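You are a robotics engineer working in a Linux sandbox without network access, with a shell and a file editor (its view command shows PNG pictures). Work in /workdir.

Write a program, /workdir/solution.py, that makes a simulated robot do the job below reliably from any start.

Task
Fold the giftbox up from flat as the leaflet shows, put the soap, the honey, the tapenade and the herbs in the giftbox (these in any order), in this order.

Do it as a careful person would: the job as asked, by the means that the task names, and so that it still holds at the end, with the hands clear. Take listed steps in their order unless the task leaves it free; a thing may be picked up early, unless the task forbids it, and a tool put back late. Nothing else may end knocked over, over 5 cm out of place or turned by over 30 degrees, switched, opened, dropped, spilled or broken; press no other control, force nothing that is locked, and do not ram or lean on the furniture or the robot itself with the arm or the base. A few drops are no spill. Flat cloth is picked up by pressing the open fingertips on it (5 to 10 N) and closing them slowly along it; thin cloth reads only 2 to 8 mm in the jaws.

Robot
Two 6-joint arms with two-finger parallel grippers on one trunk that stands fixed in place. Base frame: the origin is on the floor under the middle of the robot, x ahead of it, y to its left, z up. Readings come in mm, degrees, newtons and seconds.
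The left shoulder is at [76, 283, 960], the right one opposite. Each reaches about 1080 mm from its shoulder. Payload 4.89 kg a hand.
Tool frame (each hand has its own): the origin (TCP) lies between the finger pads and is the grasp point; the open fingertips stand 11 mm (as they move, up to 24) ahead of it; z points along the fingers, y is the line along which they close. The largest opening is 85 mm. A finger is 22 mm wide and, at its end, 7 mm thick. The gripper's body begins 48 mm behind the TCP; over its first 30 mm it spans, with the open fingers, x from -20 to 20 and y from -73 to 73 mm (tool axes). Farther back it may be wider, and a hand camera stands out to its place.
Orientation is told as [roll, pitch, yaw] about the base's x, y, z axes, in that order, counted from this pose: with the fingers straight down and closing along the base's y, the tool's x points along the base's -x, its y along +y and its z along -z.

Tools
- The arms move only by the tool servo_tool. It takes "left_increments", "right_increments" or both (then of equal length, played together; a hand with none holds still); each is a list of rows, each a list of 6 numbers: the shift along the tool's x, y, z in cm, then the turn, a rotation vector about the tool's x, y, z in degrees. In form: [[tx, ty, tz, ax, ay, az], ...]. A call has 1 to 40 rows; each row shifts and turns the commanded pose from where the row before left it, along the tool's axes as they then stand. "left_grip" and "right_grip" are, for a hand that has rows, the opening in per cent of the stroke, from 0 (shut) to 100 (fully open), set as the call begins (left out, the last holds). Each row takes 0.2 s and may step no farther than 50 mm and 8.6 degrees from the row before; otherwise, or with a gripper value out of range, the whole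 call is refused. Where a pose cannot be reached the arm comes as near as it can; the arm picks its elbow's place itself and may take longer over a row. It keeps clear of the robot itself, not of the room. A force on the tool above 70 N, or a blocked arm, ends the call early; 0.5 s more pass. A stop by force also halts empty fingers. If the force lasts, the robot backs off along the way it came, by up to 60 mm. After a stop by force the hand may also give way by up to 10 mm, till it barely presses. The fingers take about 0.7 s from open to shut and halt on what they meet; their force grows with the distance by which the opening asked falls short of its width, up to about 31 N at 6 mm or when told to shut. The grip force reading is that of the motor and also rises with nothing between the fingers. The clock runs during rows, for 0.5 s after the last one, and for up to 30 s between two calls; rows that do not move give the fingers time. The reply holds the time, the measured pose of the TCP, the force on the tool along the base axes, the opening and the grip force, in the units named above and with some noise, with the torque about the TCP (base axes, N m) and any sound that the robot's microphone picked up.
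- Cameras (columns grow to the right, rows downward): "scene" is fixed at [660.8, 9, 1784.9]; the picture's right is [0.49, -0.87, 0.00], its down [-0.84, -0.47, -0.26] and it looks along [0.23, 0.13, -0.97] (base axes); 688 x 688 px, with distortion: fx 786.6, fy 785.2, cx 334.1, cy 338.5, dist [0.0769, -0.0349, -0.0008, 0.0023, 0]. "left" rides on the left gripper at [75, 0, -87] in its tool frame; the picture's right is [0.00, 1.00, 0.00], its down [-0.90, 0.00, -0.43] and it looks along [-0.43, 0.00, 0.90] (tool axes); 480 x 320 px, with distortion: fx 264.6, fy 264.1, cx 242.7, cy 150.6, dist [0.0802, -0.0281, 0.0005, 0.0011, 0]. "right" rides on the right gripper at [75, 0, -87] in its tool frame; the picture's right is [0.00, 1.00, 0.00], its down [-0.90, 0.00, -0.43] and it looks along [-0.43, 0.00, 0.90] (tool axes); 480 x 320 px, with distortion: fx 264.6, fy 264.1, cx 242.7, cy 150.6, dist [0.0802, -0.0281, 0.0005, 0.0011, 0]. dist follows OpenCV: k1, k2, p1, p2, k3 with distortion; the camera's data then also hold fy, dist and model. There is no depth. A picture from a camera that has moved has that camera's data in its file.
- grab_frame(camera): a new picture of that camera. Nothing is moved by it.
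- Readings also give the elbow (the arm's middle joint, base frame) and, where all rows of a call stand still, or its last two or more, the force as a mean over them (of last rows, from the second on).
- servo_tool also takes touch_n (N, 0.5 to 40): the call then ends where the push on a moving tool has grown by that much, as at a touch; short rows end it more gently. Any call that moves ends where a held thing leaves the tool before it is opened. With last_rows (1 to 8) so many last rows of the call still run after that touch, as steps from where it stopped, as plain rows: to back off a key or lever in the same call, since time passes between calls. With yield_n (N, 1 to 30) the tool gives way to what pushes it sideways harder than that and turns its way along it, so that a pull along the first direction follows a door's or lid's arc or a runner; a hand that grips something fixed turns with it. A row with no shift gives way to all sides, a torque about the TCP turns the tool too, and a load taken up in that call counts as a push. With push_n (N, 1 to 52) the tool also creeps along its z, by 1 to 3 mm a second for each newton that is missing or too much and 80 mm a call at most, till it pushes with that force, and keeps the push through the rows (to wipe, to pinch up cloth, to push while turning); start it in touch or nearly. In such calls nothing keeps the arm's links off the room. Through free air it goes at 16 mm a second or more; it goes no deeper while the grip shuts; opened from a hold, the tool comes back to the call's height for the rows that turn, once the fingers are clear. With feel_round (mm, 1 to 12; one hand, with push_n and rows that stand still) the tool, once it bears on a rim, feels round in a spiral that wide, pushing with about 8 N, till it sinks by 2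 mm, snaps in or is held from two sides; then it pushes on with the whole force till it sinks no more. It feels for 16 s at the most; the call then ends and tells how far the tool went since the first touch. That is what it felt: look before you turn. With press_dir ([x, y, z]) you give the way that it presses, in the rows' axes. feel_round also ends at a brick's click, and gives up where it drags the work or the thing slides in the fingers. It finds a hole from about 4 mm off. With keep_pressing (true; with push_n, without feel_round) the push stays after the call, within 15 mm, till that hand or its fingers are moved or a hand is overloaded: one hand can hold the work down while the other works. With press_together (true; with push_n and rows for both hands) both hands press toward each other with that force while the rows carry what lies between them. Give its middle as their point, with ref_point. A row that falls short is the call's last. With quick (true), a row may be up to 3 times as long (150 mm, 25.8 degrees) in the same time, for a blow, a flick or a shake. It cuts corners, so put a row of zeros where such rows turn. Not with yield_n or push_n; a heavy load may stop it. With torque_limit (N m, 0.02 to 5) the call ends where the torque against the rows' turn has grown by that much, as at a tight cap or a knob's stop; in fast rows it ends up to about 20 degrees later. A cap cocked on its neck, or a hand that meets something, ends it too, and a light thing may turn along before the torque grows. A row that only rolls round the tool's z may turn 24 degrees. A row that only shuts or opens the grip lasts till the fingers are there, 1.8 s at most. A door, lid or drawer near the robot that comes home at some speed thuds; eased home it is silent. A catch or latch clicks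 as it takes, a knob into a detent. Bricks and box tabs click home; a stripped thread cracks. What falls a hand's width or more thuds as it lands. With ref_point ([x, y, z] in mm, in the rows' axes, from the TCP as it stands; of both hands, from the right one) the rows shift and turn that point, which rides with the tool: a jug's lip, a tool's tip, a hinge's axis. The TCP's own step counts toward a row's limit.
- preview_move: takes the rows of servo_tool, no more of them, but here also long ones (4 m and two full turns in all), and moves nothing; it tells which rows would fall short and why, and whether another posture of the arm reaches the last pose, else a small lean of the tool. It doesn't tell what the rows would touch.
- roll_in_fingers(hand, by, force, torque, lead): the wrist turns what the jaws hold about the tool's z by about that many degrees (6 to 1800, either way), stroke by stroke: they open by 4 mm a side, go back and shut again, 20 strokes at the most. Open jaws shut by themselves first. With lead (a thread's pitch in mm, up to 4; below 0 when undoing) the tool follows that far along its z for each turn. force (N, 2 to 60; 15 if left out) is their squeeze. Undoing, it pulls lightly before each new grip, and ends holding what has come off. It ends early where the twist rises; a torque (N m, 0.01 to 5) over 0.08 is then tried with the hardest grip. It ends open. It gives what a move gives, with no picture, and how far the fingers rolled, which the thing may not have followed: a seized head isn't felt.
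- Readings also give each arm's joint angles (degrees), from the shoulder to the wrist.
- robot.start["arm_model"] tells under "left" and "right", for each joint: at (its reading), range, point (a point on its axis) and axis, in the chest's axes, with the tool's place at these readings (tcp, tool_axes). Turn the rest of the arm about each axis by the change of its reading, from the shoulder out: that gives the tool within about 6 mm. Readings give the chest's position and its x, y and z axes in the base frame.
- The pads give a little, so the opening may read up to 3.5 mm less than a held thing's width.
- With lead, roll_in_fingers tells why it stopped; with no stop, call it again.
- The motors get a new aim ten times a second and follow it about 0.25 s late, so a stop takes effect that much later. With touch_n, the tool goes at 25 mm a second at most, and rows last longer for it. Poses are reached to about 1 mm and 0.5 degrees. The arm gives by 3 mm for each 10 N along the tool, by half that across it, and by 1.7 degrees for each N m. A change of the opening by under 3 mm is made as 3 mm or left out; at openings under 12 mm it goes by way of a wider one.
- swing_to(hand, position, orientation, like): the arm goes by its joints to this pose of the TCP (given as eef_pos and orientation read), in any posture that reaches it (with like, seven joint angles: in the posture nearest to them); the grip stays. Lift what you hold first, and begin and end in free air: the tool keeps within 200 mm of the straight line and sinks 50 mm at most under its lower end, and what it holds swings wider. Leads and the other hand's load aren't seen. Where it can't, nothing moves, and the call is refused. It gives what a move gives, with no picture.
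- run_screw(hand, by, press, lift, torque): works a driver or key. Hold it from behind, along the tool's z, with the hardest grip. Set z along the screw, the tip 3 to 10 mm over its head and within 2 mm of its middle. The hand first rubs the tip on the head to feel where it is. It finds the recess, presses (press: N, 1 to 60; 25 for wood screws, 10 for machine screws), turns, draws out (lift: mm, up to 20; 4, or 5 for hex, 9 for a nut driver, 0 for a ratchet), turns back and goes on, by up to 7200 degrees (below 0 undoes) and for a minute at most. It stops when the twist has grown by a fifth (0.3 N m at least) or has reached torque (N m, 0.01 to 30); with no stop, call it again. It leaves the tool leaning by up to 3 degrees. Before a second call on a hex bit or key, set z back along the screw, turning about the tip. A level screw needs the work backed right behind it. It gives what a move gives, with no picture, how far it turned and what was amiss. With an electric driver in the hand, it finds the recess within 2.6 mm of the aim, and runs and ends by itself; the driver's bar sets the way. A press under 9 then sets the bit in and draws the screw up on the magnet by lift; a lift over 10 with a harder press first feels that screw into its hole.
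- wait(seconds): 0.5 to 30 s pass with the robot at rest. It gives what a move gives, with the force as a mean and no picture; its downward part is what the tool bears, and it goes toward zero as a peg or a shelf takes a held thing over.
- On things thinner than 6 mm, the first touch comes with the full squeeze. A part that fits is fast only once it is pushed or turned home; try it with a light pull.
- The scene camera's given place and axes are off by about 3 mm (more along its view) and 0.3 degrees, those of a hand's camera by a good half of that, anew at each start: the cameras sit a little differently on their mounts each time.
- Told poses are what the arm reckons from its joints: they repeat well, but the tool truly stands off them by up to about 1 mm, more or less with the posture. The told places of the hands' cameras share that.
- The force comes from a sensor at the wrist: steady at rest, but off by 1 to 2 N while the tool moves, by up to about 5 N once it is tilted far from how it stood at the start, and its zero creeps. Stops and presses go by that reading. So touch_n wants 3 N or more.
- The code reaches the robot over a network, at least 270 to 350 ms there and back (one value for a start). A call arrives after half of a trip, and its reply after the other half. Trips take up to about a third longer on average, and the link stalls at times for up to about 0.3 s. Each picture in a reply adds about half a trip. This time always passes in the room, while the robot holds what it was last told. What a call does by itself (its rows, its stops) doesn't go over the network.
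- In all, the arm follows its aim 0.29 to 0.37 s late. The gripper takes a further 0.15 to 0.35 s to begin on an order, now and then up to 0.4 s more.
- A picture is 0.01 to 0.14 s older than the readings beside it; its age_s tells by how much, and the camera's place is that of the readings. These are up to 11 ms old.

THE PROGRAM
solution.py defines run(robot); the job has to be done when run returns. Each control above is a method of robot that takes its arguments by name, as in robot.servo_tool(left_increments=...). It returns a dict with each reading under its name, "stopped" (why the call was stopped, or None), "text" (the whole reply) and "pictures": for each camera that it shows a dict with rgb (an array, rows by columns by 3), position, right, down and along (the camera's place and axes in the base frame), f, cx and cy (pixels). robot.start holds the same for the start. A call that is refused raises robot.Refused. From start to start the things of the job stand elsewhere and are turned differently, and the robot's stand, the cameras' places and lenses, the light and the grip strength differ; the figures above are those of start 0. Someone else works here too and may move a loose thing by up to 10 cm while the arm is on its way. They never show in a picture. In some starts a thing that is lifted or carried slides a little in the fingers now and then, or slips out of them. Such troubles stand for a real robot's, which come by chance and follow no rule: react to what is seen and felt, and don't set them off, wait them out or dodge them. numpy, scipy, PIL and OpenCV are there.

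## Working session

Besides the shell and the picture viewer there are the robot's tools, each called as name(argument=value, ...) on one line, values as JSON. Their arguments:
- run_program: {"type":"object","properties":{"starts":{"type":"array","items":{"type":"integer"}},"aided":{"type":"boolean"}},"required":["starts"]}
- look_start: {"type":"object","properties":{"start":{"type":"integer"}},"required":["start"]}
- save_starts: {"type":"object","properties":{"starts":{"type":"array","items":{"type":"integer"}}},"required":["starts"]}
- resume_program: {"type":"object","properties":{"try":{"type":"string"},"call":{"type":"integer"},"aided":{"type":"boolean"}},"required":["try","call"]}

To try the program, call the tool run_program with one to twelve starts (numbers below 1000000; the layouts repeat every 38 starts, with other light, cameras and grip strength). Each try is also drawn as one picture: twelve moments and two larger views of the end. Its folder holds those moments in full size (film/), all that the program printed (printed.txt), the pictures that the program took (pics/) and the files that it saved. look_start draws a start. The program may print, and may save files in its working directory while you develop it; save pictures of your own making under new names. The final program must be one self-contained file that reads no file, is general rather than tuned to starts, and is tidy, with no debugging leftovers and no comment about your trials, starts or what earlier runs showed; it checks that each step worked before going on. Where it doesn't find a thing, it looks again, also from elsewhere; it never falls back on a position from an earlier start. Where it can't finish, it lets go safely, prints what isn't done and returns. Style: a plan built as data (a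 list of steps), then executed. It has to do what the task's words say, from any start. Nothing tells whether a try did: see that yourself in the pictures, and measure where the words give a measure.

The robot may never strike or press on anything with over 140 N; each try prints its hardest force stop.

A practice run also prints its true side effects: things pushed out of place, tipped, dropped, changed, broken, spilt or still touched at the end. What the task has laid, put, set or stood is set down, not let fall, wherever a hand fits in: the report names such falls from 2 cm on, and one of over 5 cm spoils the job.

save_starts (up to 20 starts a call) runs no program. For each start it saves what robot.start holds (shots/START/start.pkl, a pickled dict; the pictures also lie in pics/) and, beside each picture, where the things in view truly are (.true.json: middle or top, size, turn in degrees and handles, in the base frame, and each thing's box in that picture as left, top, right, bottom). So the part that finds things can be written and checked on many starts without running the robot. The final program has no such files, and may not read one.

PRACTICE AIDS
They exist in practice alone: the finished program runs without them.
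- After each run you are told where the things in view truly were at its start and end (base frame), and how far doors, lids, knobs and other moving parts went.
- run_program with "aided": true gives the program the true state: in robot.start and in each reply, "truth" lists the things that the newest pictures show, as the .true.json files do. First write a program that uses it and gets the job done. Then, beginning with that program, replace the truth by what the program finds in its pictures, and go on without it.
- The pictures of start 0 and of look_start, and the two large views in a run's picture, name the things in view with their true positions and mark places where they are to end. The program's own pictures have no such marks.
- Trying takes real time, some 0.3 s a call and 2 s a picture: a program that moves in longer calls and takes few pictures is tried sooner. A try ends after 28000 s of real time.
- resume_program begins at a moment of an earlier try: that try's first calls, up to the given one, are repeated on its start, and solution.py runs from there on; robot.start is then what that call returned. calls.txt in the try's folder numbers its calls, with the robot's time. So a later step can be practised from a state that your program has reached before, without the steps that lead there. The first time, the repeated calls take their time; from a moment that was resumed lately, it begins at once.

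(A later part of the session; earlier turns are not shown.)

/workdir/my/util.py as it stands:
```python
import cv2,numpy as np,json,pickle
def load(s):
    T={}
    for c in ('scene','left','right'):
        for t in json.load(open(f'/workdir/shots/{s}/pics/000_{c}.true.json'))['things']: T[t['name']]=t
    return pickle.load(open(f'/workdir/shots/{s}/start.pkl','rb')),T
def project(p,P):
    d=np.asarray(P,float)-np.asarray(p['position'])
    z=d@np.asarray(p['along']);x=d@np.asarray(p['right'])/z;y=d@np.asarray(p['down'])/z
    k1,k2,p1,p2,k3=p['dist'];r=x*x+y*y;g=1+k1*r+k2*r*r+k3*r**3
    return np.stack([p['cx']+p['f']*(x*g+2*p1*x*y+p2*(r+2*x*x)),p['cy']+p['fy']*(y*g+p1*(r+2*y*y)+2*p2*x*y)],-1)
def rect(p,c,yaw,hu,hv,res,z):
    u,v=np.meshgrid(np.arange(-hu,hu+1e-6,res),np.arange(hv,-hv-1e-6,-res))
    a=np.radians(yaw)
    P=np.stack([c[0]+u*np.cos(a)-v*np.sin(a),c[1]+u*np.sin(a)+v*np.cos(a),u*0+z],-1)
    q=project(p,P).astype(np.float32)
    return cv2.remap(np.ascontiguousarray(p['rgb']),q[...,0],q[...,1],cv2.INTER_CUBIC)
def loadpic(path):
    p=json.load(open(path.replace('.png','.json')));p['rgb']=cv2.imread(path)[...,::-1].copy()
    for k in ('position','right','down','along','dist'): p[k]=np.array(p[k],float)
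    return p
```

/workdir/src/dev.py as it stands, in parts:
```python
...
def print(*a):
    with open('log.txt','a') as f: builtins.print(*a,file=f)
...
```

run_program(starts=[1140,1179,1218,1257,1296,1336])

```text
start 1140: the program ran to its end; ended at 784 s after 364 calls; force stops 0; side effects: none; picture: runs/048_start1140/film.png
truly, at the start (base frame, mm): giftbox middle [806.0, 87.0, 766.0], turned -96.0 degrees; soap middle [1000.0, 224.0, 786.0], turned -74.0 degrees; giftbox inside top [810.0, 87.0, 767.0], turned -96.0 degrees; honey middle [998.0, 334.0, 796.0], turned -89.0 degrees; tapenade middle [986.0, -142.0, 796.0], turned -91.0 degrees; herbs middle [988.0, -32.0, 798.0], turned -91.0 degrees; giftbox left front ear middle [737.0, 210.0, 766.0], turned to 0.0 degrees (shut 90.0, open 0.0); giftbox left inner wall middle [823.0, 247.0, 766.0], turned to 0.0 degrees (shut 90.0, open 0.0); giftbox left wall top middle [821.0, 224.0, 766.0], turned to 0.0 degrees (shut 90.0, open 0.0); giftbox left outer wall middle [818.0, 199.0, 766.0], turned to 0.0 degrees (shut 90.0, open 0.0); giftbox front wall middle [723.0, 96.0, 766.0], turned to 0.0 degrees (shut 90.0, open 0.0); giftbox right front ear middle [713.0, -19.0, 766.0], turned to 0.0 degrees (shut 90.0, open 0.0); giftbox right inner wall middle [789.0, -73.0, 766.0], turned to 0.0 degrees (shut 90.0, open 0.0); giftbox right wall top middle [792.0, -49.0, 766.0], turned to 0.0 degrees (shut 90.0, open 0.0); giftbox left back ear middle [899.0, 193.0, 766.0], turned to 0.0 degrees (shut 90.0, open 0.0); giftbox right outer wall middle [794.0, -25.0, 766.0], turned to 0.0 degrees (shut 90.0, open 0.0)
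truly, at the end (base frame, mm): giftbox middle [737.0, 47.0, 766.0], turned 89.0 degrees; soap middle [763.0, 78.0, 780.0], turned -91.0 degrees; giftbox inside top [733.0, 48.0, 767.0], turned 89.0 degrees; honey middle [757.0, 3.0, 789.0], turned 176.0 degrees; tapenade middle [709.0, 4.0, 790.0], turned -93.0 degrees; herbs middle [711.0, 85.0, 792.0], turned -92.0 degrees; giftbox left wall top middle [735.0, -41.0, 810.0], turned to 88.7 degrees (shut 90.0, open 0.0); giftbox right wall top middle [739.0, 136.0, 810.0], turned to 88.5 degrees (shut 90.0, open 0.0); giftbox left outer wall middle [735.0, -44.0, 788.0], turned to 89.4 degrees (shut 90.0, open 0.0); giftbox left inner wall middle [735.0, -38.0, 788.0], turned to 90.3 degrees (shut 90.0, open 0.0); giftbox right outer wall middle [739.0, 139.0, 788.0], turned to 89.4 degrees (shut 90.0, open 0.0); giftbox right inner wall middle [739.0, 133.0, 788.0], turned to 90.5 degrees (shut 90.0, open 0.0); giftbox back wall middle [676.0, 49.0, 788.0], turned to 90.1 degrees (shut 90.0, open 0.0)
truly, parts that move: giftbox left front ear turns from 90 (shut) to 0 (open) degrees: 0 at the start, -10.4 to 156.9 on the way, 89.5 at the end; giftbox left inner wall turns from 90 (shut) to 0 (open) degrees: 0 at the start, 0 to 94 on the way, 90.3 at the end; giftbox left wall top turns from 90 (shut) to 0 (open) degrees: 0 at the start, 0 to 103.6 on the way, 88.7 at the end; giftbox left outer wall turns from 90 (shut) to 0 (open) degrees: 0 at the start, 0 to 90.6 on the way, 89.4 at the end; giftbox front wall turns from 90 (shut) to 0 (open) degrees: 0 at the start, 0 to 142.8 on the way, 90.4 at the end; giftbox right front ear turns from 90 (shut) to 0 (open) degrees: 0 at the start, -10.4 to 156.3 on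 the way, 89.5 at the end; giftbox right inner wall turns from 90 (shut) to 0 (open) degrees: 0 at the start, 0 to 106 on the way, 90.5 at the end; giftbox right wall top turns from 90 (shut) to 0 (open) degrees: 0 at the start, 0 to 103.6 on the way, 88.5 at the end
Trouble when trying to put the honey in the giftbox: the honey slipped out.
Trouble when trying to put the honey in the giftbox: the honey slipped out.
The job is done.

start 1179: the program ran to its end; ended at 810 s after 382 calls; force stops 0; side effects: none; picture: runs/048_start1179/film.png
truly, at the start (base frame, mm): giftbox middle [786.0, 229.0, 766.0], turned 122.0 degrees; soap middle [993.0, 262.0, 786.0], turned -77.0 degrees; giftbox inside top [783.0, 227.0, 767.0], turned 122.0 degrees; honey middle [996.0, 372.0, 796.0], turned -92.0 degrees; tapenade middle [986.0, -92.0, 796.0], turned -91.0 degrees; herbs middle [988.0, 18.0, 798.0], turned -91.0 degrees; giftbox right inner wall middle [700.0, 366.0, 766.0], turned to 0.0 degrees (shut 90.0, open 0.0); giftbox right wall top middle [713.0, 345.0, 766.0], turned to 0.0 degrees (shut 90.0, open 0.0); giftbox right outer wall middle [726.0, 325.0, 766.0], turned to 0.0 degrees (shut 90.0, open 0.0); giftbox right front ear middle [794.0, 370.0, 766.0], turned to 0.0 degrees (shut 90.0, open 0.0); giftbox right back ear middle [656.0, 283.0, 766.0], turned to 0.0 degrees (shut 90.0, open 0.0); giftbox front wall middle [856.0, 273.0, 766.0], turned to 0.0 degrees (shut 90.0, open 0.0); giftbox back wall middle [716.0, 185.0, 766.0], turned to -0.0 degrees (shut 90.0, open 0.0); giftbox left back ear middle [778.0, 89.0, 766.0], turned to 0.0 degrees (shut 90.0, open 0.0)
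truly, at the end (base frame, mm): giftbox middle [737.0, 47.0, 766.0], turned -90.0 degrees; soap middle [763.0, 74.0, 780.0], turned -91.0 degrees; giftbox inside top [741.0, 47.0, 767.0], turned -90.0 degrees; honey middle [764.0, 3.0, 790.0], turned -91.0 degrees; tapenade middle [709.0, 0.0, 790.0], turned -90.0 degrees; herbs middle [706.0, 83.0, 792.0], turned -91.0 degrees; giftbox right wall top middle [738.0, -42.0, 810.0], turned to 89.0 degrees (shut 90.0, open 0.0); giftbox left wall top middle [737.0, 136.0, 810.0], turned to 88.5 degrees (shut 90.0, open 0.0); giftbox right outer wall middle [738.0, -44.0, 788.0], turned to 89.4 degrees (shut 90.0, open 0.0); giftbox left outer wall middle [737.0, 138.0, 788.0], turned to 89.4 degrees (shut 90.0, open 0.0); giftbox right inner wall middle [738.0, -39.0, 788.0], turned to 90.1 degrees (shut 90.0, open 0.0); giftbox left inner wall middle [737.0, 133.0, 788.0], turned to 90.6 degrees (shut 90.0, open 0.0); giftbox front wall middle [676.0, 47.0, 788.0], turned to 90.5 degrees (shut 90.0, open 0.0)
truly, parts that move: giftbox right inner wall turns from 90 (shut) to 0 (open) degrees: 0 at the start, 0 to 104.7 on the way, 90.1 at the end; giftbox right wall top turns from 90 (shut) to 0 (open) degrees: 0 at the start, 0 to 103.9 on the way, 89 at the end; giftbox right outer wall turns from 90 (shut) to 0 (open) degrees: 0 at the start, 0 to 90.6 on the way, 89.4 at the end; giftbox right front ear turns from 90 (shut) to 0 (open) degrees: 0 at the start, -10.2 to 161.4 on the way, 89.5 at the end; giftbox right back ear turns from 90 (shut) to 0 (open) degrees: 0 at the start, -10.7 to 157.1 on the way, 89.5 at the end; giftbox front wall turns from 90 (shut) to 0 (open) degrees: 0 at the start, 0 to 142.8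 on the way, 90.5 at the end; giftbox back wall turns from 90 (shut) to 0 (open) degrees: -0 at the start, -0 to 143 on the way, 89.9 at the end; giftbox left back ear turns from 90 (shut) to 0 (open) degrees: 0 at the start, -10.7 to 154.9 on the way, 89.5 at the end
Trouble when trying to roll the right end wall over its ears: the end wall sprang open again.
The job is done.

start 1218: the program ran to its end; ended at 732 s after 347 calls; force stops 0; side effects: none; picture: runs/048_start1218/film.png
truly, at the start (base frame, mm): giftbox middle [730.0, 195.0, 766.0], turned -118.0 degrees; soap middle [948.0, 257.0, 786.0], turned -71.0 degrees; giftbox inside top [734.0, 193.0, 767.0], turned -118.0 degrees; honey middle [940.0, 367.0, 796.0], turned -86.0 degrees; tapenade middle [936.0, -92.0, 796.0], turned -91.0 degrees; herbs middle [938.0, 18.0, 798.0], turned -91.0 degrees; giftbox left front ear middle [713.0, 335.0, 766.0], turned to 0.0 degrees (shut 90.0, open 0.0); giftbox front wall middle [657.0, 234.0, 766.0], turned to 0.0 degrees (shut 90.0, open 0.0); giftbox left inner wall middle [807.0, 337.0, 766.0], turned to 0.0 degrees (shut 90.0, open 0.0); giftbox left wall top middle [796.0, 316.0, 766.0], turned to 0.0 degrees (shut 90.0, open 0.0); giftbox left outer wall middle [784.0, 294.0, 766.0], turned to 0.0 degrees (shut 90.0, open 0.0); giftbox right inner wall middle [654.0, 53.0, 766.0], turned to 0.0 degrees (shut 90.0, open 0.0); giftbox right wall top middle [665.0, 74.0, 766.0], turned to 0.0 degrees (shut 90.0, open 0.0); giftbox right outer wall middle [677.0, 95.0, 766.0], turned to 0.0 degrees (shut 90.0, open 0.0); giftbox right front ear middle [604.0, 132.0, 766.0], turned to 0.0 degrees (shut 90.0, open 0.0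); giftbox right back ear middle [748.0, 55.0, 766.0], turned to 0.0 degrees (shut 90.0, open 0.0)
truly, at the end (base frame, mm): giftbox middle [686.0, 48.0, 766.0], turned 88.0 degrees; soap middle [714.0, 75.0, 780.0], turned -92.0 degrees; giftbox inside top [682.0, 48.0, 767.0], turned 88.0 degrees; honey middle [711.0, 3.0, 790.0], turned -87.0 degrees; tapenade middle [658.0, 4.0, 790.0], turned -95.0 degrees; herbs middle [658.0, 86.0, 792.0], turned -97.0 degrees; giftbox left wall top middle [684.0, -41.0, 810.0], turned to 89.0 degrees (shut 90.0, open 0.0); giftbox right wall top middle [689.0, 136.0, 810.0], turned to 88.5 degrees (shut 90.0, open 0.0); giftbox left back ear middle [649.0, -40.0, 787.0], turned to 89.5 degrees (shut 90.0, open 0.0); giftbox right back ear middle [654.0, 137.0, 787.0], turned to 89.5 degrees (shut 90.0, open 0.0); giftbox left outer wall middle [684.0, -43.0, 788.0], turned to 89.4 degrees (shut 90.0, open 0.0); giftbox left inner wall middle [684.0, -38.0, 788.0], turned to 90.0 degrees (shut 90.0, open 0.0); giftbox right outer wall middle [689.0, 139.0, 788.0], turned to 89.4 degrees (shut 90.0, open 0.0); giftbox right inner wall middle [689.0, 133.0, 788.0], turned to 90.6 degrees (shut 90.0, open 0.0); giftbox back wall middle [625.0, 49.0, 788.0], turned to 89.7 degrees (shut 90.0, open 0.0); giftbox front wall middle [747.0, 46.0, 788.0], turned to 90.0 degrees (shut 90.0, open 0.0)
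truly, parts that move: giftbox left front ear turns from 90 (shut) to 0 (open) degrees: 0 at the start, -10.2 to 158.3 on the way, 89.5 at the end; giftbox front wall turns from 90 (shut) to 0 (open) degrees: 0 at the start, 0 to 142.7 on the way, 90 at the end; giftbox left inner wall turns from 90 (shut) to 0 (open) degrees: 0 at the start, 0 to 104.8 on the way, 90 at the end; giftbox left wall top turns from 90 (shut) to 0 (open) degrees: 0 at the start, 0 to 103.7 on the way, 89 at the end; giftbox left outer wall turns from 90 (shut) to 0 (open) degrees: 0 at the start, 0 to 90.5 on the way, 89.4 at the end; giftbox right inner wall turns from 90 (shut) to 0 (open) degrees: 0 at the start, 0 to 106.2 on the way, 90.6 at the end; giftbox right wall top turns from 90 (shut) to 0 (open) degrees: 0 at the start, 0 to 103.3 on the way, 88.5 at the end; giftbox right outer wall turns from 90 (shut) to 0 (open) degrees: 0 at the start, 0 to 90 on the way, 89.4 at the end
The job is done.

start 1257: the program ran to its end; ended at 728 s after 326 calls; force stops 0; side effects: none; picture: runs/048_start1257/film.png
truly, at the start (base frame, mm): giftbox middle [812.0, 113.0, 766.0], turned -90.0 degrees; soap middle [995.0, 256.0, 786.0], turned -75.0 degrees; giftbox inside top [816.0, 113.0, 767.0], turned -90.0 degrees; honey middle [996.0, 366.0, 796.0], turned -90.0 degrees; tapenade middle [986.0, -92.0, 796.0], turned -91.0 degrees; herbs middle [988.0, 18.0, 798.0], turned -91.0 degrees; giftbox left front ear middle [731.0, 228.0, 766.0], turned to 0.0 degrees (shut 90.0, open 0.0); giftbox right front ear middle [730.0, -2.0, 766.0], turned to 0.0 degrees (shut 90.0, open 0.0); giftbox left inner wall middle [813.0, 274.0, 766.0], turned to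 0.0 degrees (shut 90.0, open 0.0); giftbox left wall top middle [813.0, 250.0, 766.0], turned to 0.0 degrees (shut 90.0, open 0.0); giftbox left outer wall middle [813.0, 226.0, 766.0], turned to 0.0 degrees (shut 90.0, open 0.0); giftbox right inner wall middle [812.0, -49.0, 766.0], turned to 0.0 degrees (shut 90.0, open 0.0); giftbox right wall top middle [812.0, -25.0, 766.0], turned to 0.0 degrees (shut 90.0, open 0.0); giftbox right outer wall middle [812.0, 0.0, 766.0], turned to 0.0 degrees (shut 90.0, open 0.0); giftbox front wall middle [729.0, 113.0, 766.0], turned to 0.0 degrees (shut 90.0, open 0.0)
truly, at the end (base frame, mm): giftbox middle [735.0, 50.0, 766.0], turned 89.0 degrees; soap middle [764.0, 83.0, 780.0], turned -91.0 degrees; giftbox inside top [731.0, 50.0, 767.0], turned 89.0 degrees; honey middle [762.0, 5.0, 790.0], turned -91.0 degrees; tapenade middle [706.0, 5.0, 790.0], turned -91.0 degrees; herbs middle [708.0, 88.0, 792.0], turned -92.0 degrees; giftbox left wall top middle [734.0, -39.0, 810.0], turned to 89.0 degrees (shut 90.0, open 0.0); giftbox right wall top middle [736.0, 138.0, 810.0], turned to 88.5 degrees (shut 90.0, open 0.0); giftbox left outer wall middle [734.0, -41.0, 788.0], turned to 89.4 degrees (shut 90.0, open 0.0); giftbox right outer wall middle [736.0, 141.0, 788.0], turned to 89.4 degrees (shut 90.0, open 0.0); giftbox left inner wall middle [734.0, -36.0, 788.0], turned to 90.0 degrees (shut 90.0, open 0.0); giftbox right inner wall middle [736.0, 136.0, 788.0], turned to 90.5 degrees (shut 90.0, open 0.0); giftbox back wall middle [674.0, 50.0, 788.0], turned to 90.4 degrees (shut 90.0, open 0.0)
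truly, parts that move: giftbox left front ear turns from 90 (shut) to 0 (open) degrees: 0 at the start, -13.1 to 160.4 on the way, 89.5 at the end; giftbox right front ear turns from 90 (shut) to 0 (open) degrees: 0 at the start, -13.1 to 156.2 on the way, 89.5 at the end; giftbox left inner wall turns from 90 (shut) to 0 (open) degrees: 0 at the start, 0 to 107 on the way, 90 at the end; giftbox left wall top turns from 90 (shut) to 0 (open) degrees: 0 at the start, 0 to 103.8 on the way, 89 at the end; giftbox left outer wall turns from 90 (shut) to 0 (open) degrees: 0 at the start, 0 to 90.6 on the way, 89.4 at the end; giftbox right inner wall turns from 90 (shut) to 0 (open) degrees: 0 at the start, 0 to 106.4 on the way, 90.5 at the end; giftbox right wall top turns from 90 (shut) to 0 (open) degrees: 0 at the start, 0 to 103.3 on the way, 88.5 at the end; giftbox right outer wall turns from 90 (shut) to 0 (open) degrees: 0 at the start, 0 to 90 on the way, 89.4 at the end
The job is done.

start 1296: the program ran to its end; ended at 707 s after 315 calls; force stops 0; side effects: none; picture: runs/048_start1296/film.png
truly, at the start (base frame, mm): giftbox middle [783.0, 53.0, 766.0], turned -81.0 degrees; soap middle [993.0, 158.0, 786.0], turned -76.0 degrees; giftbox inside top [787.0, 54.0, 767.0], turned -81.0 degrees; honey middle [995.0, 268.0, 796.0], turned -91.0 degrees; tapenade middle [982.0, -191.0, 796.0], turned -97.0 degrees; herbs middle [995.0, -82.0, 798.0], turned -97.0 degrees; giftbox right front ear middle [721.0, -73.0, 766.0], turned to 0.0 degrees (shut 90.0, open 0.0); giftbox right inner wall middle [809.0, -106.0, 766.0], turned to 0.0 degrees (shut 90.0, open 0.0); giftbox left inner wall middle [757.0, 212.0, 766.0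], turned to 0.0 degrees (shut 90.0, open 0.0); giftbox right wall top middle [805.0, -82.0, 766.0], turned to 0.0 degrees (shut 90.0, open 0.0); giftbox right outer wall middle [801.0, -58.0, 766.0], turned to 0.0 degrees (shut 90.0, open 0.0); giftbox left wall top middle [761.0, 189.0, 766.0], turned to 0.0 degrees (shut 90.0, open 0.0); giftbox left front ear middle [684.0, 154.0, 766.0], turned to 0.0 degrees (shut 90.0, open 0.0); giftbox left outer wall middle [765.0, 165.0, 766.0], turned to 0.0 degrees (shut 90.0, open 0.0); giftbox front wall middle [701.0, 40.0, 766.0], turned to 0.0 degrees (shut 90.0, open 0.0); giftbox left back ear middle [845.0, 180.0, 766.0], turned to 0.0 degrees (shut 90.0, open 0.0)
truly, at the end (base frame, mm): giftbox middle [738.0, 47.0, 766.0], turned 89.0 degrees; soap middle [765.0, 73.0, 780.0], turned -91.0 degrees; giftbox inside top [734.0, 47.0, 767.0], turned 89.0 degrees; honey middle [763.0, 2.0, 790.0], turned -92.0 degrees; tapenade middle [711.0, 5.0, 790.0], turned -98.0 degrees; herbs middle [711.0, 85.0, 792.0], turned -98.0 degrees; giftbox left wall top middle [737.0, -42.0, 810.0], turned to 88.5 degrees (shut 90.0, open 0.0); giftbox right wall top middle [740.0, 136.0, 810.0], turned to 88.6 degrees (shut 90.0, open 0.0); giftbox left outer wall middle [736.0, -44.0, 788.0], turned to 89.4 degrees (shut 90.0, open 0.0); giftbox right outer wall middle [740.0, 138.0, 788.0], turned to 89.4 degrees (shut 90.0, open 0.0); giftbox left inner wall middle [737.0, -39.0, 788.0], turned to 90.5 degrees (shut 90.0, open 0.0); giftbox right inner wall middle [740.0, 133.0, 788.0], turned to 90.5 degrees (shut 90.0, open 0.0); giftbox back wall middle [677.0, 48.0, 788.0], turned to 89.8 degrees (shut 90.0, open 0.0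)
truly, parts that move: giftbox right front ear turns from 90 (shut) to 0 (open) degrees: 0 at the start, -10.7 to 155 on the way, 89.5 at the end; giftbox right inner wall turns from 90 (shut) to 0 (open) degrees: 0 at the start, 0 to 107.7 on the way, 90.5 at the end; giftbox left inner wall turns from 90 (shut) to 0 (open) degrees: 0 at the start, 0 to 106.7 on the way, 90.5 at the end; giftbox right wall top turns from 90 (shut) to 0 (open) degrees: 0 at the start, 0 to 103.2 on the way, 88.6 at the end; giftbox right outer wall turns from 90 (shut) to 0 (open) degrees: 0 at the start, 0 to 90.1 on the way, 89.4 at the end; giftbox left wall top turns from 90 (shut) to 0 (open) degrees: 0 at the start, 0 to 102.9 on the way, 88.5 at the end; giftbox left front ear turns from 90 (shut) to 0 (open) degrees: 0 at the start, -10.7 to 159.1 on the way, 89.5 at the end; giftbox left outer wall turns from 90 (shut) to 0 (open) degrees: 0 at the start, 0 to 90.5 on the way, 89.4 at the end
The job is done.

start 1336: the program ran to its end; ended at 916 s after 425 calls; force stops 0; side effects: none; picture: runs/048_start1336/film.png
truly, at the start (base frame, mm): giftbox middle [817.0, 30.0, 766.0], turned -80.0 degrees; soap middle [999.0, 174.0, 786.0], turned -73.0 degrees; giftbox inside top [821.0, 31.0, 767.0], turned -80.0 degrees; honey middle [995.0, 284.0, 796.0], turned -88.0 degrees; tapenade middle [986.0, -192.0, 796.0], turned -91.0 degrees; herbs middle [988.0, -82.0, 798.0], turned -91.0 degrees; giftbox left front ear middle [717.0, 129.0, 766.0], turned to 0.0 degrees (shut 90.0, open 0.0); giftbox left inner wall middle [789.0, 189.0, 766.0], turned to 0.0 degrees (shut 90.0, open 0.0); giftbox left wall top middle [793.0, 166.0,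 766.0], turned to 0.0 degrees (shut 90.0, open 0.0); giftbox right front ear middle [757.0, -97.0, 766.0], turned to 0.0 degrees (shut 90.0, open 0.0); giftbox left outer wall middle [798.0, 142.0, 766.0], turned to 0.0 degrees (shut 90.0, open 0.0); giftbox front wall middle [735.0, 16.0, 766.0], turned to 0.0 degrees (shut 90.0, open 0.0); giftbox right inner wall middle [845.0, -128.0, 766.0], turned to 0.0 degrees (shut 90.0, open 0.0); giftbox right wall top middle [841.0, -105.0, 766.0], turned to 0.0 degrees (shut 90.0, open 0.0); giftbox right outer wall middle [837.0, -81.0, 766.0], turned to 0.0 degrees (shut 90.0, open 0.0); giftbox left back ear middle [878.0, 158.0, 766.0], turned to 0.0 degrees (shut 90.0, open 0.0)
truly, at the end (base frame, mm): giftbox middle [740.0, 51.0, 766.0], turned 89.0 degrees; soap middle [766.0, 78.0, 780.0], turned -91.0 degrees; giftbox inside top [736.0, 51.0, 767.0], turned 89.0 degrees; honey middle [764.0, 7.0, 790.0], turned -88.0 degrees; tapenade middle [713.0, 6.0, 790.0], turned -91.0 degrees; herbs middle [1000.0, -61.0, 793.0], turned -102.0 degrees; giftbox left wall top middle [738.0, -38.0, 810.0], turned to 88.9 degrees (shut 90.0, open 0.0); giftbox right wall top middle [741.0, 140.0, 810.0], turned to 88.5 degrees (shut 90.0, open 0.0); giftbox left outer wall middle [738.0, -40.0, 788.0], turned to 89.4 degrees (shut 90.0, open 0.0); giftbox right outer wall middle [741.0, 142.0, 788.0], turned to 89.4 degrees (shut 90.0, open 0.0); giftbox left inner wall middle [738.0, -35.0, 788.0], turned to 90.2 degrees (shut 90.0, open 0.0); giftbox right inner wall middle [741.0, 137.0, 788.0], turned to 90.5 degrees (shut 90.0, open 0.0); giftbox back wall middle [679.0, 52.0, 788.0], turned to 90.2 degrees (shut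 90.0, open 0.0)
truly, parts that move: giftbox left front ear turns from 90 (shut) to 0 (open) degrees: 0 at the start, -11.7 to 160.7 on the way, 89.5 at the end; giftbox left inner wall turns from 90 (shut) to 0 (open) degrees: 0 at the start, 0 to 106.2 on the way, 90.2 at the end; giftbox left wall top turns from 90 (shut) to 0 (open) degrees: 0 at the start, 0 to 103.9 on the way, 88.9 at the end; giftbox right front ear turns from 90 (shut) to 0 (open) degrees: 0 at the start, -11.7 to 156.5 on the way, 89.5 at the end; giftbox left outer wall turns from 90 (shut) to 0 (open) degrees: 0 at the start, 0 to 90.6 on the way, 89.4 at the end; giftbox front wall turns from 90 (shut) to 0 (open) degrees: 0 at the start, 0 to 143.4 on the way, 90.1 at the end; giftbox right inner wall turns from 90 (shut) to 0 (open) degrees: 0 at the start, 0 to 107.7 on the way, 90.5 at the end; giftbox right wall top turns from 90 (shut) to 0 (open) degrees: 0 at the start, 0 to 103.5 on the way, 88.5 at the end
Trouble when trying to roll the left end wall over its ears: the end wall sprang open again.
Trouble when trying to roll the left end wall over its ears: the end wall sprang open again.
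Trouble when trying to put the herbs in the giftbox: the herbs slipped out.
Trouble when trying to put the herbs in the giftbox: the herbs moved.
Trouble when trying to put the herbs in the giftbox: lost sight of the herbs.
Trouble when trying to put the herbs in the giftbox: the herbs moved.
Not done: put the herbs in the giftbox.
```

```bash
cd /workdir && ls runs/048_start1336 runs/048_start1336/pics | grep -v json | tail -60; tail -75 runs/048_start1336/calls.txt | cut -c1-220
```

```text
252_right.png
254_right.png
258_left.png
260_left.png
270_left.png
286_right.png
288_right.png
301_right.png
316_left.png
318_left.png
331_right.png
333_right.png
336_left.png
338_left.png
340_left.png
343_left.png
349_right.png
355_left.png
357_left.png
359_left.png
361_left.png
364_left.png
366_left.png
368_left.png
374_right.png
380_left.png
382_left.png
385_left.png
388_right.png
390_right.png
392_right.png
394_right.png
400_left.png
407_right.png
409_right.png
411_right.png
413_right.png
415_right.png
417_right.png
419_right.png
426_left.png
428_left.png
432_right.png
435_left.png
438_right.png
440_right.png
442_right.png
445_left.png
447_left.png
450_right.png
453_left.png
457_right.png
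459_right.png
462_left.png
464_left.png
467_right.png
470_left.png
473_right.png
475_right.png
478_right.png
351 772.6 s servo_tool
352 775.1 s servo_tool
353 777.1 s servo_tool
354 779.0 s servo_tool
355 781.1 s servo_tool
356 781.4 s grab_frame
357 783.5 s servo_tool
358 783.9 s grab_frame
359 786.0 s servo_tool
360 786.3 s grab_frame
361 788.8 s servo_tool
362 789.1 s grab_frame
363 791.0 s servo_tool
364 791.3 s grab_frame
365 793.4 s servo_tool
366 793.7 s grab_frame
367 795.8 s servo_tool
368 796.2 s grab_frame
369 799.5 s servo_tool
370 802.6 s servo_tool
371 804.1 s servo_tool
372 805.7 s servo_tool
373 808.8 s servo_tool
374 811.9 s servo_tool
375 812.3 s grab_frame
376 814.4 s servo_tool
377 814.7 s grab_frame
378 818.4 s servo_tool
379 821.1 s servo_tool
380 821.5 s grab_frame
381 824.7 s servo_tool
382 828.2 s servo_tool
383 828.6 s grab_frame
384 831.8 s servo_tool
385 834.9 s servo_tool
386 835.2 s grab_frame
387 837.3 s servo_tool
388 837.6 s grab_frame
389 840.7 s servo_tool
390 841.0 s grab_frame
391 844.7 s servo_tool
392 847.8 s servo_tool
393 848.1 s grab_frame
394 850.4 s servo_tool
395 850.7 s grab_frame
396 854.5 s servo_tool
397 857.2 s servo_tool
398 857.5 s grab_frame
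399 860.6 s servo_tool
400 864.2 s servo_tool
401 864.5 s grab_frame
402 867.6 s servo_tool
403 871.6 s servo_tool
404 872.0 s grab_frame
405 874.0 s servo_tool
406 874.4 s grab_frame
407 878.7 s servo_tool
408 881.9 s servo_tool
409 882.2 s grab_frame
410 885.1 s servo_tool
411 885.4 s grab_frame
412 888.4 s servo_tool
413 891.1 s servo_tool
414 891.5 s grab_frame
415 894.7 s servo_tool
416 898.2 s servo_tool
417 898.6 s grab_frame
418 901.8 s servo_tool
419 904.9 s servo_tool
420 905.2 s grab_frame
421 907.3 s servo_tool
422 907.6 s grab_frame
423 911.5 s servo_tool
424 911.9 s grab_frame
425 915.6 s servo_tool
```

View /workdir/runs/048_start1336/film.png

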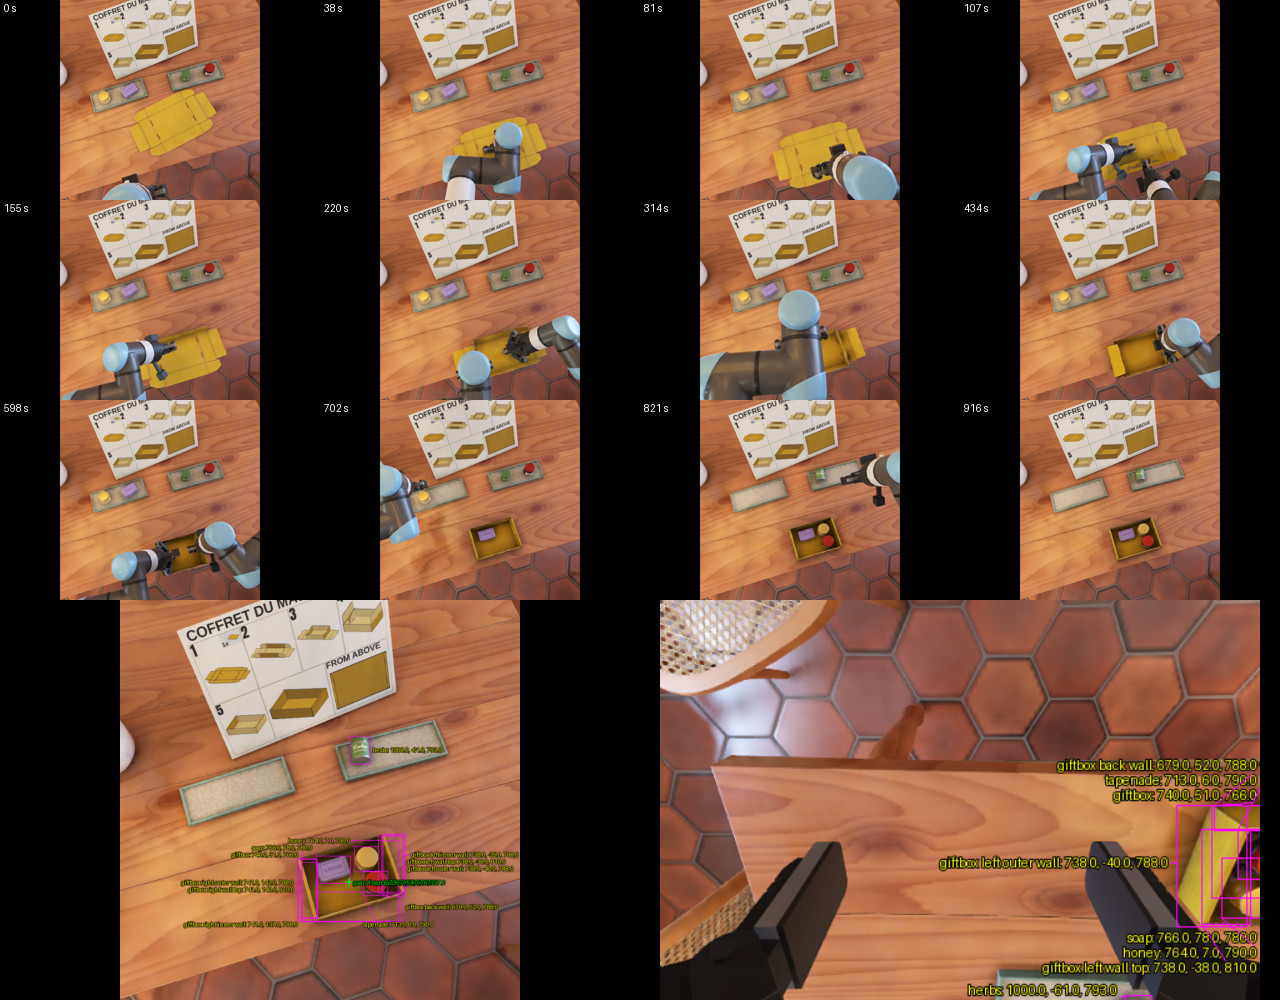

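```bash
cd /workdir && cat src/dev.py; cat src/build.py; cat src/ed.py; cat my/i3.py
```

```text
# ---- dev wrapper
import builtins,pickle,traceback
np.set_printoptions(precision=1,suppress=True,linewidth=200)
def print(*a):
    with open('log.txt','a') as f: builtins.print(*a,file=f)
class Spy:
    def __init__(s,r): s.r=r;s.start=r.start;s.Refused=r.Refused;s.n=N0;s.T={};s.H={};s.fresh=set();s.t=0;s.take(r.start)
    def take(s,o):
        t=o.get('truth') or []
        if isinstance(t,dict): t=t.get('things',t)
        for x in t: s.T[x['name']]=x;s.fresh.add(x['name'])
        return o
    def grab_frame(s,**k): 
        s.n+=1;o=s.take(s.r.grab_frame(**k));s.H[s.n]=dict(s.T);pickle.dump(s.H,open('truth.pkl','wb'));return o
    def __getattr__(s,n):
        def f(**k): s.n+=1;return getattr(s.r,n)(**k)
        return f
    def servo_tool(s,**k):
        s.n+=1;o=s.r.servo_tool(**k);h='left' if 'left_increments' in k else 'right';g='left' if h=='right' else 'right';s.t=o['t']
        extra=[l for l in o['text'].splitlines() if not l.startswith(('t:','left_','right_','chest','left joints','right joints','stopped in row','stops so far'))]
        st=(o['stopped'] or '');st='touch' if "row's line" in st else st.replace('; the commanded pose is now the measured one','')
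        print(' .%d'%s.n,h[0],vec(*o[h+'_eef_pos']),'F',vec(*o[h+'_force']),'w',o[h+'_grip_width'],'oF',o[g+'_force'][2],st,*(['%s=%.0f'%(short(x['name']),x['now']) for x in sorted(o.get('truth') or [],key=lambda x:x['name']) if x.get('now',0)>45 and 'ear' not in x['name']] if ROLL else []))
        if extra: print('  TEXT',s.n,extra)
        return s.take(o)
def short(n): return ''.join(w[0] for w in n.split()[1:]).upper()
def report(job,tag,box=None):
    b=box or job.box;s=job.arms.robot;out=[tag,frame_of(b).origin,'%.1f'%b['yaw'],' '.join('%s%+d=%.0f'%(n[0][0],n[1],b[n]) for n in CREASES if b[n] and n[0] in('wall','outer'))]
    if 'giftbox' in s.T:
        g=s.T['giftbox'];out+=['ERR',frame_of(b).origin-g['centre']+Z,'%.1f'%(b['yaw']-(g['yaw']%180-90))]
        if not box: out+=[' '.join('%s=%.0f'%(short(n),t['now']) for n,t in sorted(s.T.items()) if abs(t.get('now',0))>3 and n in s.fresh)]
    s.fresh=set();print(*out)
_ev=edge_evidence;LAST={'e':np.zeros(1),'b':None}
def edge_evidence(p,b): LAST.update(e=_ev(p,b),b=b);return LAST['e']
_survey=survey
def survey(job,side,*a):
    try: _survey(job,side,*a)
    finally: report(job,'  SURVEY%s q%.2f'%(HAND[side][0],LAST['e'].mean()))
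_pin=check_pinned
def check_pinned(job,*a):
    try: _pin(job,*a)
    finally: report(job,'  PIN q%.2f'%LAST['e'].mean(),LAST['b'])
ROLL=[]
_roll=roll_end
def roll_end(*a):
    ROLL.append(1)
    try: return _roll(*a)
    finally: ROLL.clear()
def wrap(i,st):
    def act(job,*a):
        s=job.arms.robot;print('STEP',i,st.name,'call',s.n,'t',s.t)
        d={k:((v.origin.tolist(),float(v.yaw)) if isinstance(v,Frame) else v) for k,v in vars(job).items() if k!='arms'}
        d['_cams']=[{k:v.tolist() for k,v in m.items()} for m in (job.arms.mounts,job.arms.woods)];d['hold']=None
        pickle.dump((i,s.n,d),open('state%d.pkl'%s.n,'wb'))
        try:
            st.action(job,*a)
            if 'calib' in st.name: report(job,'  CALIB %s'%np.array2string(job.arms.mounts[HAND[a[0]]],precision=2))
            if i==1: print('  BENCH',job.bench.origin,job.bench.yaw)
        except Exception as e: print('  TROUBLE',repr(e) if isinstance(e,Trouble) else traceback.format_exc());raise
    return Step(st.name,act,st.arguments)
_fit_good=fit_good
def fit_good(p,g,n):
    l=_fit_good(p,g,n);t=SPY[0].T.get(g.name)
    print('  FIT%d'%len(p),g.name,frame_of(l).origin,'yaw %.0f tip %d m %.2f'%(l['yaw'],l['tip'],l['match']),*(['ERR',frame_of(l).origin-(*t['centre'][:2],t['foot_top_z'][0]),t['yaw']%180-90,t['tilt']] if t else []))
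    return l
_si=shows_inside
def shows_inside(p,g,b):
    print('  INSIDE',*('%.2f'%_si(p,x,b) for x in GOODS))
    return _si(p,g,b)
_wb=watch_box
def watch_box(job,side):
    try: return _wb(job,side)
    finally: report(job,'  WATCH q%.2f'%LAST['e'].mean(),LAST['b'])
PLAN=[wrap(i,s) for i,s in enumerate(PLAN)]
PLAN=PLAN[FROM:TO] if TO>0 else [s for i,s in enumerate(PLAN) if i>=FROM and not 4<i<16]
SPY=[]
_Job=Job
def Job(robot):
    j=_Job(robot)
    for k,v in (pickle.loads(STATE)[2] if STATE else {}).items(): setattr(j,k,Frame(*v) if isinstance(v,tuple) else v)
    if hasattr(j,'_cams'): j.arms.mounts={k:np.array(v) for k,v in j._cams[0].items()};j.arms.woods={k:np.float32(v) for k,v in j._cams[1].items()}
    return j
if 'run' in globals(): _run=run
else:
    def _run(robot):
        j=Job(robot)
        try:
            for s in PLAN: s.action(j,*s.arguments)
        except Exception: pass
def run(robot): SPY.append(Spy(robot));_run(SPY[0])
import sys,glob,pickle,os
# build.py final | dev [try call [to]]   (EXP=file appends an experiment)
src=''.join(open(f).read() for f in sorted(glob.glob('/workdir/src/?_*.py')))
if sys.argv[1]=='dev':
    st,fr,n=None,0,0;to=int(sys.argv[4]) if len(sys.argv)>4 else 99
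    if len(sys.argv)>3 and sys.argv[2]!='-':
        st=open('/workdir/runs/%s/state%s.pkl'%(sys.argv[2],sys.argv[3]),'rb').read();fr,n,_=pickle.loads(st)
    src+='\nFROM,TO,N0,STATE=%d,%d,%d,%r\n'%(fr,to,n,st)+open('/workdir/src/dev.py').read()
    if os.environ.get('EXP'): src+=open(os.environ['EXP']).read()
open('/workdir/solution.py','w').write(src)
compile(src,'solution.py','exec')
open('/workdir/my/sol.py','w').write(''.join(open(f).read() for f in sorted(glob.glob('/workdir/src/?_*.py'))))
def sub(f,a,b,new):
    s=open(f).read();i=s.index(a);j=s.index(b,i+1) if b else len(s);open(f,'w').write(s[:i]+new+s[j:])
def rep(f,a,b):
    s=open(f).read();assert a in s,a;open(f,'w').write(s.replace(a,b))
from g6 import *
import sol,collections,time
def cases():
    for run in sorted(glob.glob('/workdir/runs/03[08]*')+glob.glob('/workdir/runs/04[235]*')):
        L=open(run+'/log.txt').read().splitlines()
        if not any('FIT2' in l for l in L): continue
        M=mounts(run.replace('045','043'));S={n:(f,T) for n,f,T in shots(run)}
        for i,l in enumerate(L):
            if 'FIT2' in l:
                n=int([x for x in L[:i] if x.startswith(' .')][-1].split()[0][1:]);g=[g for g in GOODS if g.name==l.split()[1]][0]
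                k=max(k for k in S if k<n-1)
                st=states(run)[-1][2]
                yield run[14:],g,pic(S[k][0],M),[pic(S[k][0],M) for k in (n-1,n+1)],pic(S[n+3][0],M) if n+3 in S else None,S[n+1][1][g.name],Frame(*st['bench']),st['box']
if __name__=='__main__':
  R=collections.defaultdict(list)
  for run,g,p0,ps,p3,t,bench,box in cases():
    if g.name not in sys.argv[1:]: continue
    t0=time.time();l0=search_good(p0,g,bench,box);l=fit_good(ps,g,l0);e=frame_of(l).origin-(*t['centre'][:2],t['foot_top_z'][0])
    h=matcher([p3],g,l)(l) if p3 else 1
    if t['tilt']>20 or l['tip'] or np.abs(e).max()>4: print(run,g.name,'m1 %.2f tip %d m2 %.2f tip %d yaw %.0f true %.0f %d hover %.2f'%(l0['match'],l0['tip'],l['match'],l['tip'],(l['yaw']+90)%180-90,t['yaw']%180-90,t['tilt'],h),e,'%.1fs'%(time.time()-t0))
    else: R[g.name].append([l0['match'],l['match'],h,*e])
  np.set_printoptions(precision=2)
  for k,v in R.items(): print(k,len(v),'min',np.min(v,0),'med',np.median(v,0),'max',np.max(v,0))
```

```bash
cd /workdir && python3 - <<'E'
from PIL import Image,ImageDraw
R='runs/048_start1336/pics/'
import glob
fs=[f for f in sorted(glob.glob(R+'*.png')) if int(f.split('/')[-1][:3])>=413]
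W=Image.new('RGB',(480*4,320*((len(fs)+3)//4)))
for i,f in enumerate(fs):
    im=Image.open(f).convert('RGB');ImageDraw.Draw(im).text((5,5),f.split('/')[-1],fill='white');W.paste(im,(480*(i%4),320*(i//4)))
W.save('my/m.png');print(len(fs))
E
cat my/g6.py | head -40
```

```text
24
from util import *
import glob,re,sys
from sol import *
np.set_printoptions(precision=1,suppress=True,linewidth=200)
def shots(run):
    H=pickle.load(open(run+'/truth.pkl','rb'));fs=[f for f in sorted(glob.glob(run+'/pics/*.png')) if '/000_' not in f]
    fs=fs[-len(H):]
    return [(n,f,H[n]) for n,f in zip(sorted(H),fs)]
def states(run): return sorted((pickle.load(open(f,'rb')) for f in glob.glob(run+'/state*.pkl')),key=lambda s:s[1])
def pic(f,mounts): return Picture(loadpic(f),mounts.get('w'+f.split('_')[-1][:-4],WOOD)).remounted(mounts.get(f.split('_')[-1][:-4],np.zeros(6)))
def mounts(run):
    c=states(run)[-1][2].get('_cams')
    if c and len(c[0])==2: return {**{k:np.array(v) for k,v in c[0].items()},**{'w'+k:np.float32(v) for k,v in c[1].items()}}
    m=re.findall(r'CALIB \[(.*?)\]',open(run+'/log.txt').read())
    M={h:np.array(x.split(),float) for h,x in zip(('left','right'),m)};ST={s[0]:s for s in states(run)};ks=sorted(ST)
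    for h,i in (('left',2),('right',3)):
        M['w'+h]=WOOD+table_colour([pic(f,{}) for n,f,T in shots(run) if ST[i][1]<n<=ST[ks[ks.index(i)+1]][1]],frame_of(ST[i][2]['box']))
    return M
def surveys(run):
    L=open(run+'/log.txt').read().splitlines();S={n:(f,T) for n,f,T in shots(run)};step=0
    for i,l in enumerate(L):
        if l.startswith('STEP'): step=int(l.split()[1])
        if 'SURVEY' in l:
            n=int([x for x in L[:i] if x.startswith(' .')][-1].split()[0][1:])
            yield step,[S[n-1][0],S[n+1][0]],S[n+1][1],l
if __name__=='__main__':
  ims=[]
  for run in sorted(glob.glob('/workdir/runs/028*')):
    M=mounts(run);box=states(run)[-1][2]['box']
    for step,fs,T,l in surveys(run):
        if step<13: continue
        ps=[pic(f,M) for f in fs];g=T['giftbox'];true=Frame((*g['centre'][:2],box['z']),g['yaw']%180-90)
        b={**placed(box,true),('wall',NEAR):88,('wall',FAR):88};b['x']+=2
        b=fit_box(ps,b,LOOSE);print(step,(frame_of(b).origin-true.origin)[:2],'%.1f %.2f'%(b['yaw']-true.yaw,edge_evidence(ps,b).mean()),end=' | ')
        if step==13+(4 if '20' in run else 0):
            for p in ps:
                im=cv2.cvtColor(np.uint8(np.clip(p.yellow*170,0,255)),cv2.COLOR_GRAY2BGR);c=p.project(true.origin).astype(int);x0,y0=max(c[0]-120,0),max(c[1]-80,0)
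                im=cv2.resize(im[y0:y0+160,x0:x0+240],None,fx=2,fy=2)
                for q in silhouette(p,placed(b,true))[1]: cv2.circle(im,tuple(((q-(x0,y0))*2+.5).round().astype(int).tolist()),1,(0,0,255),-1)
                ims.append(im)
```

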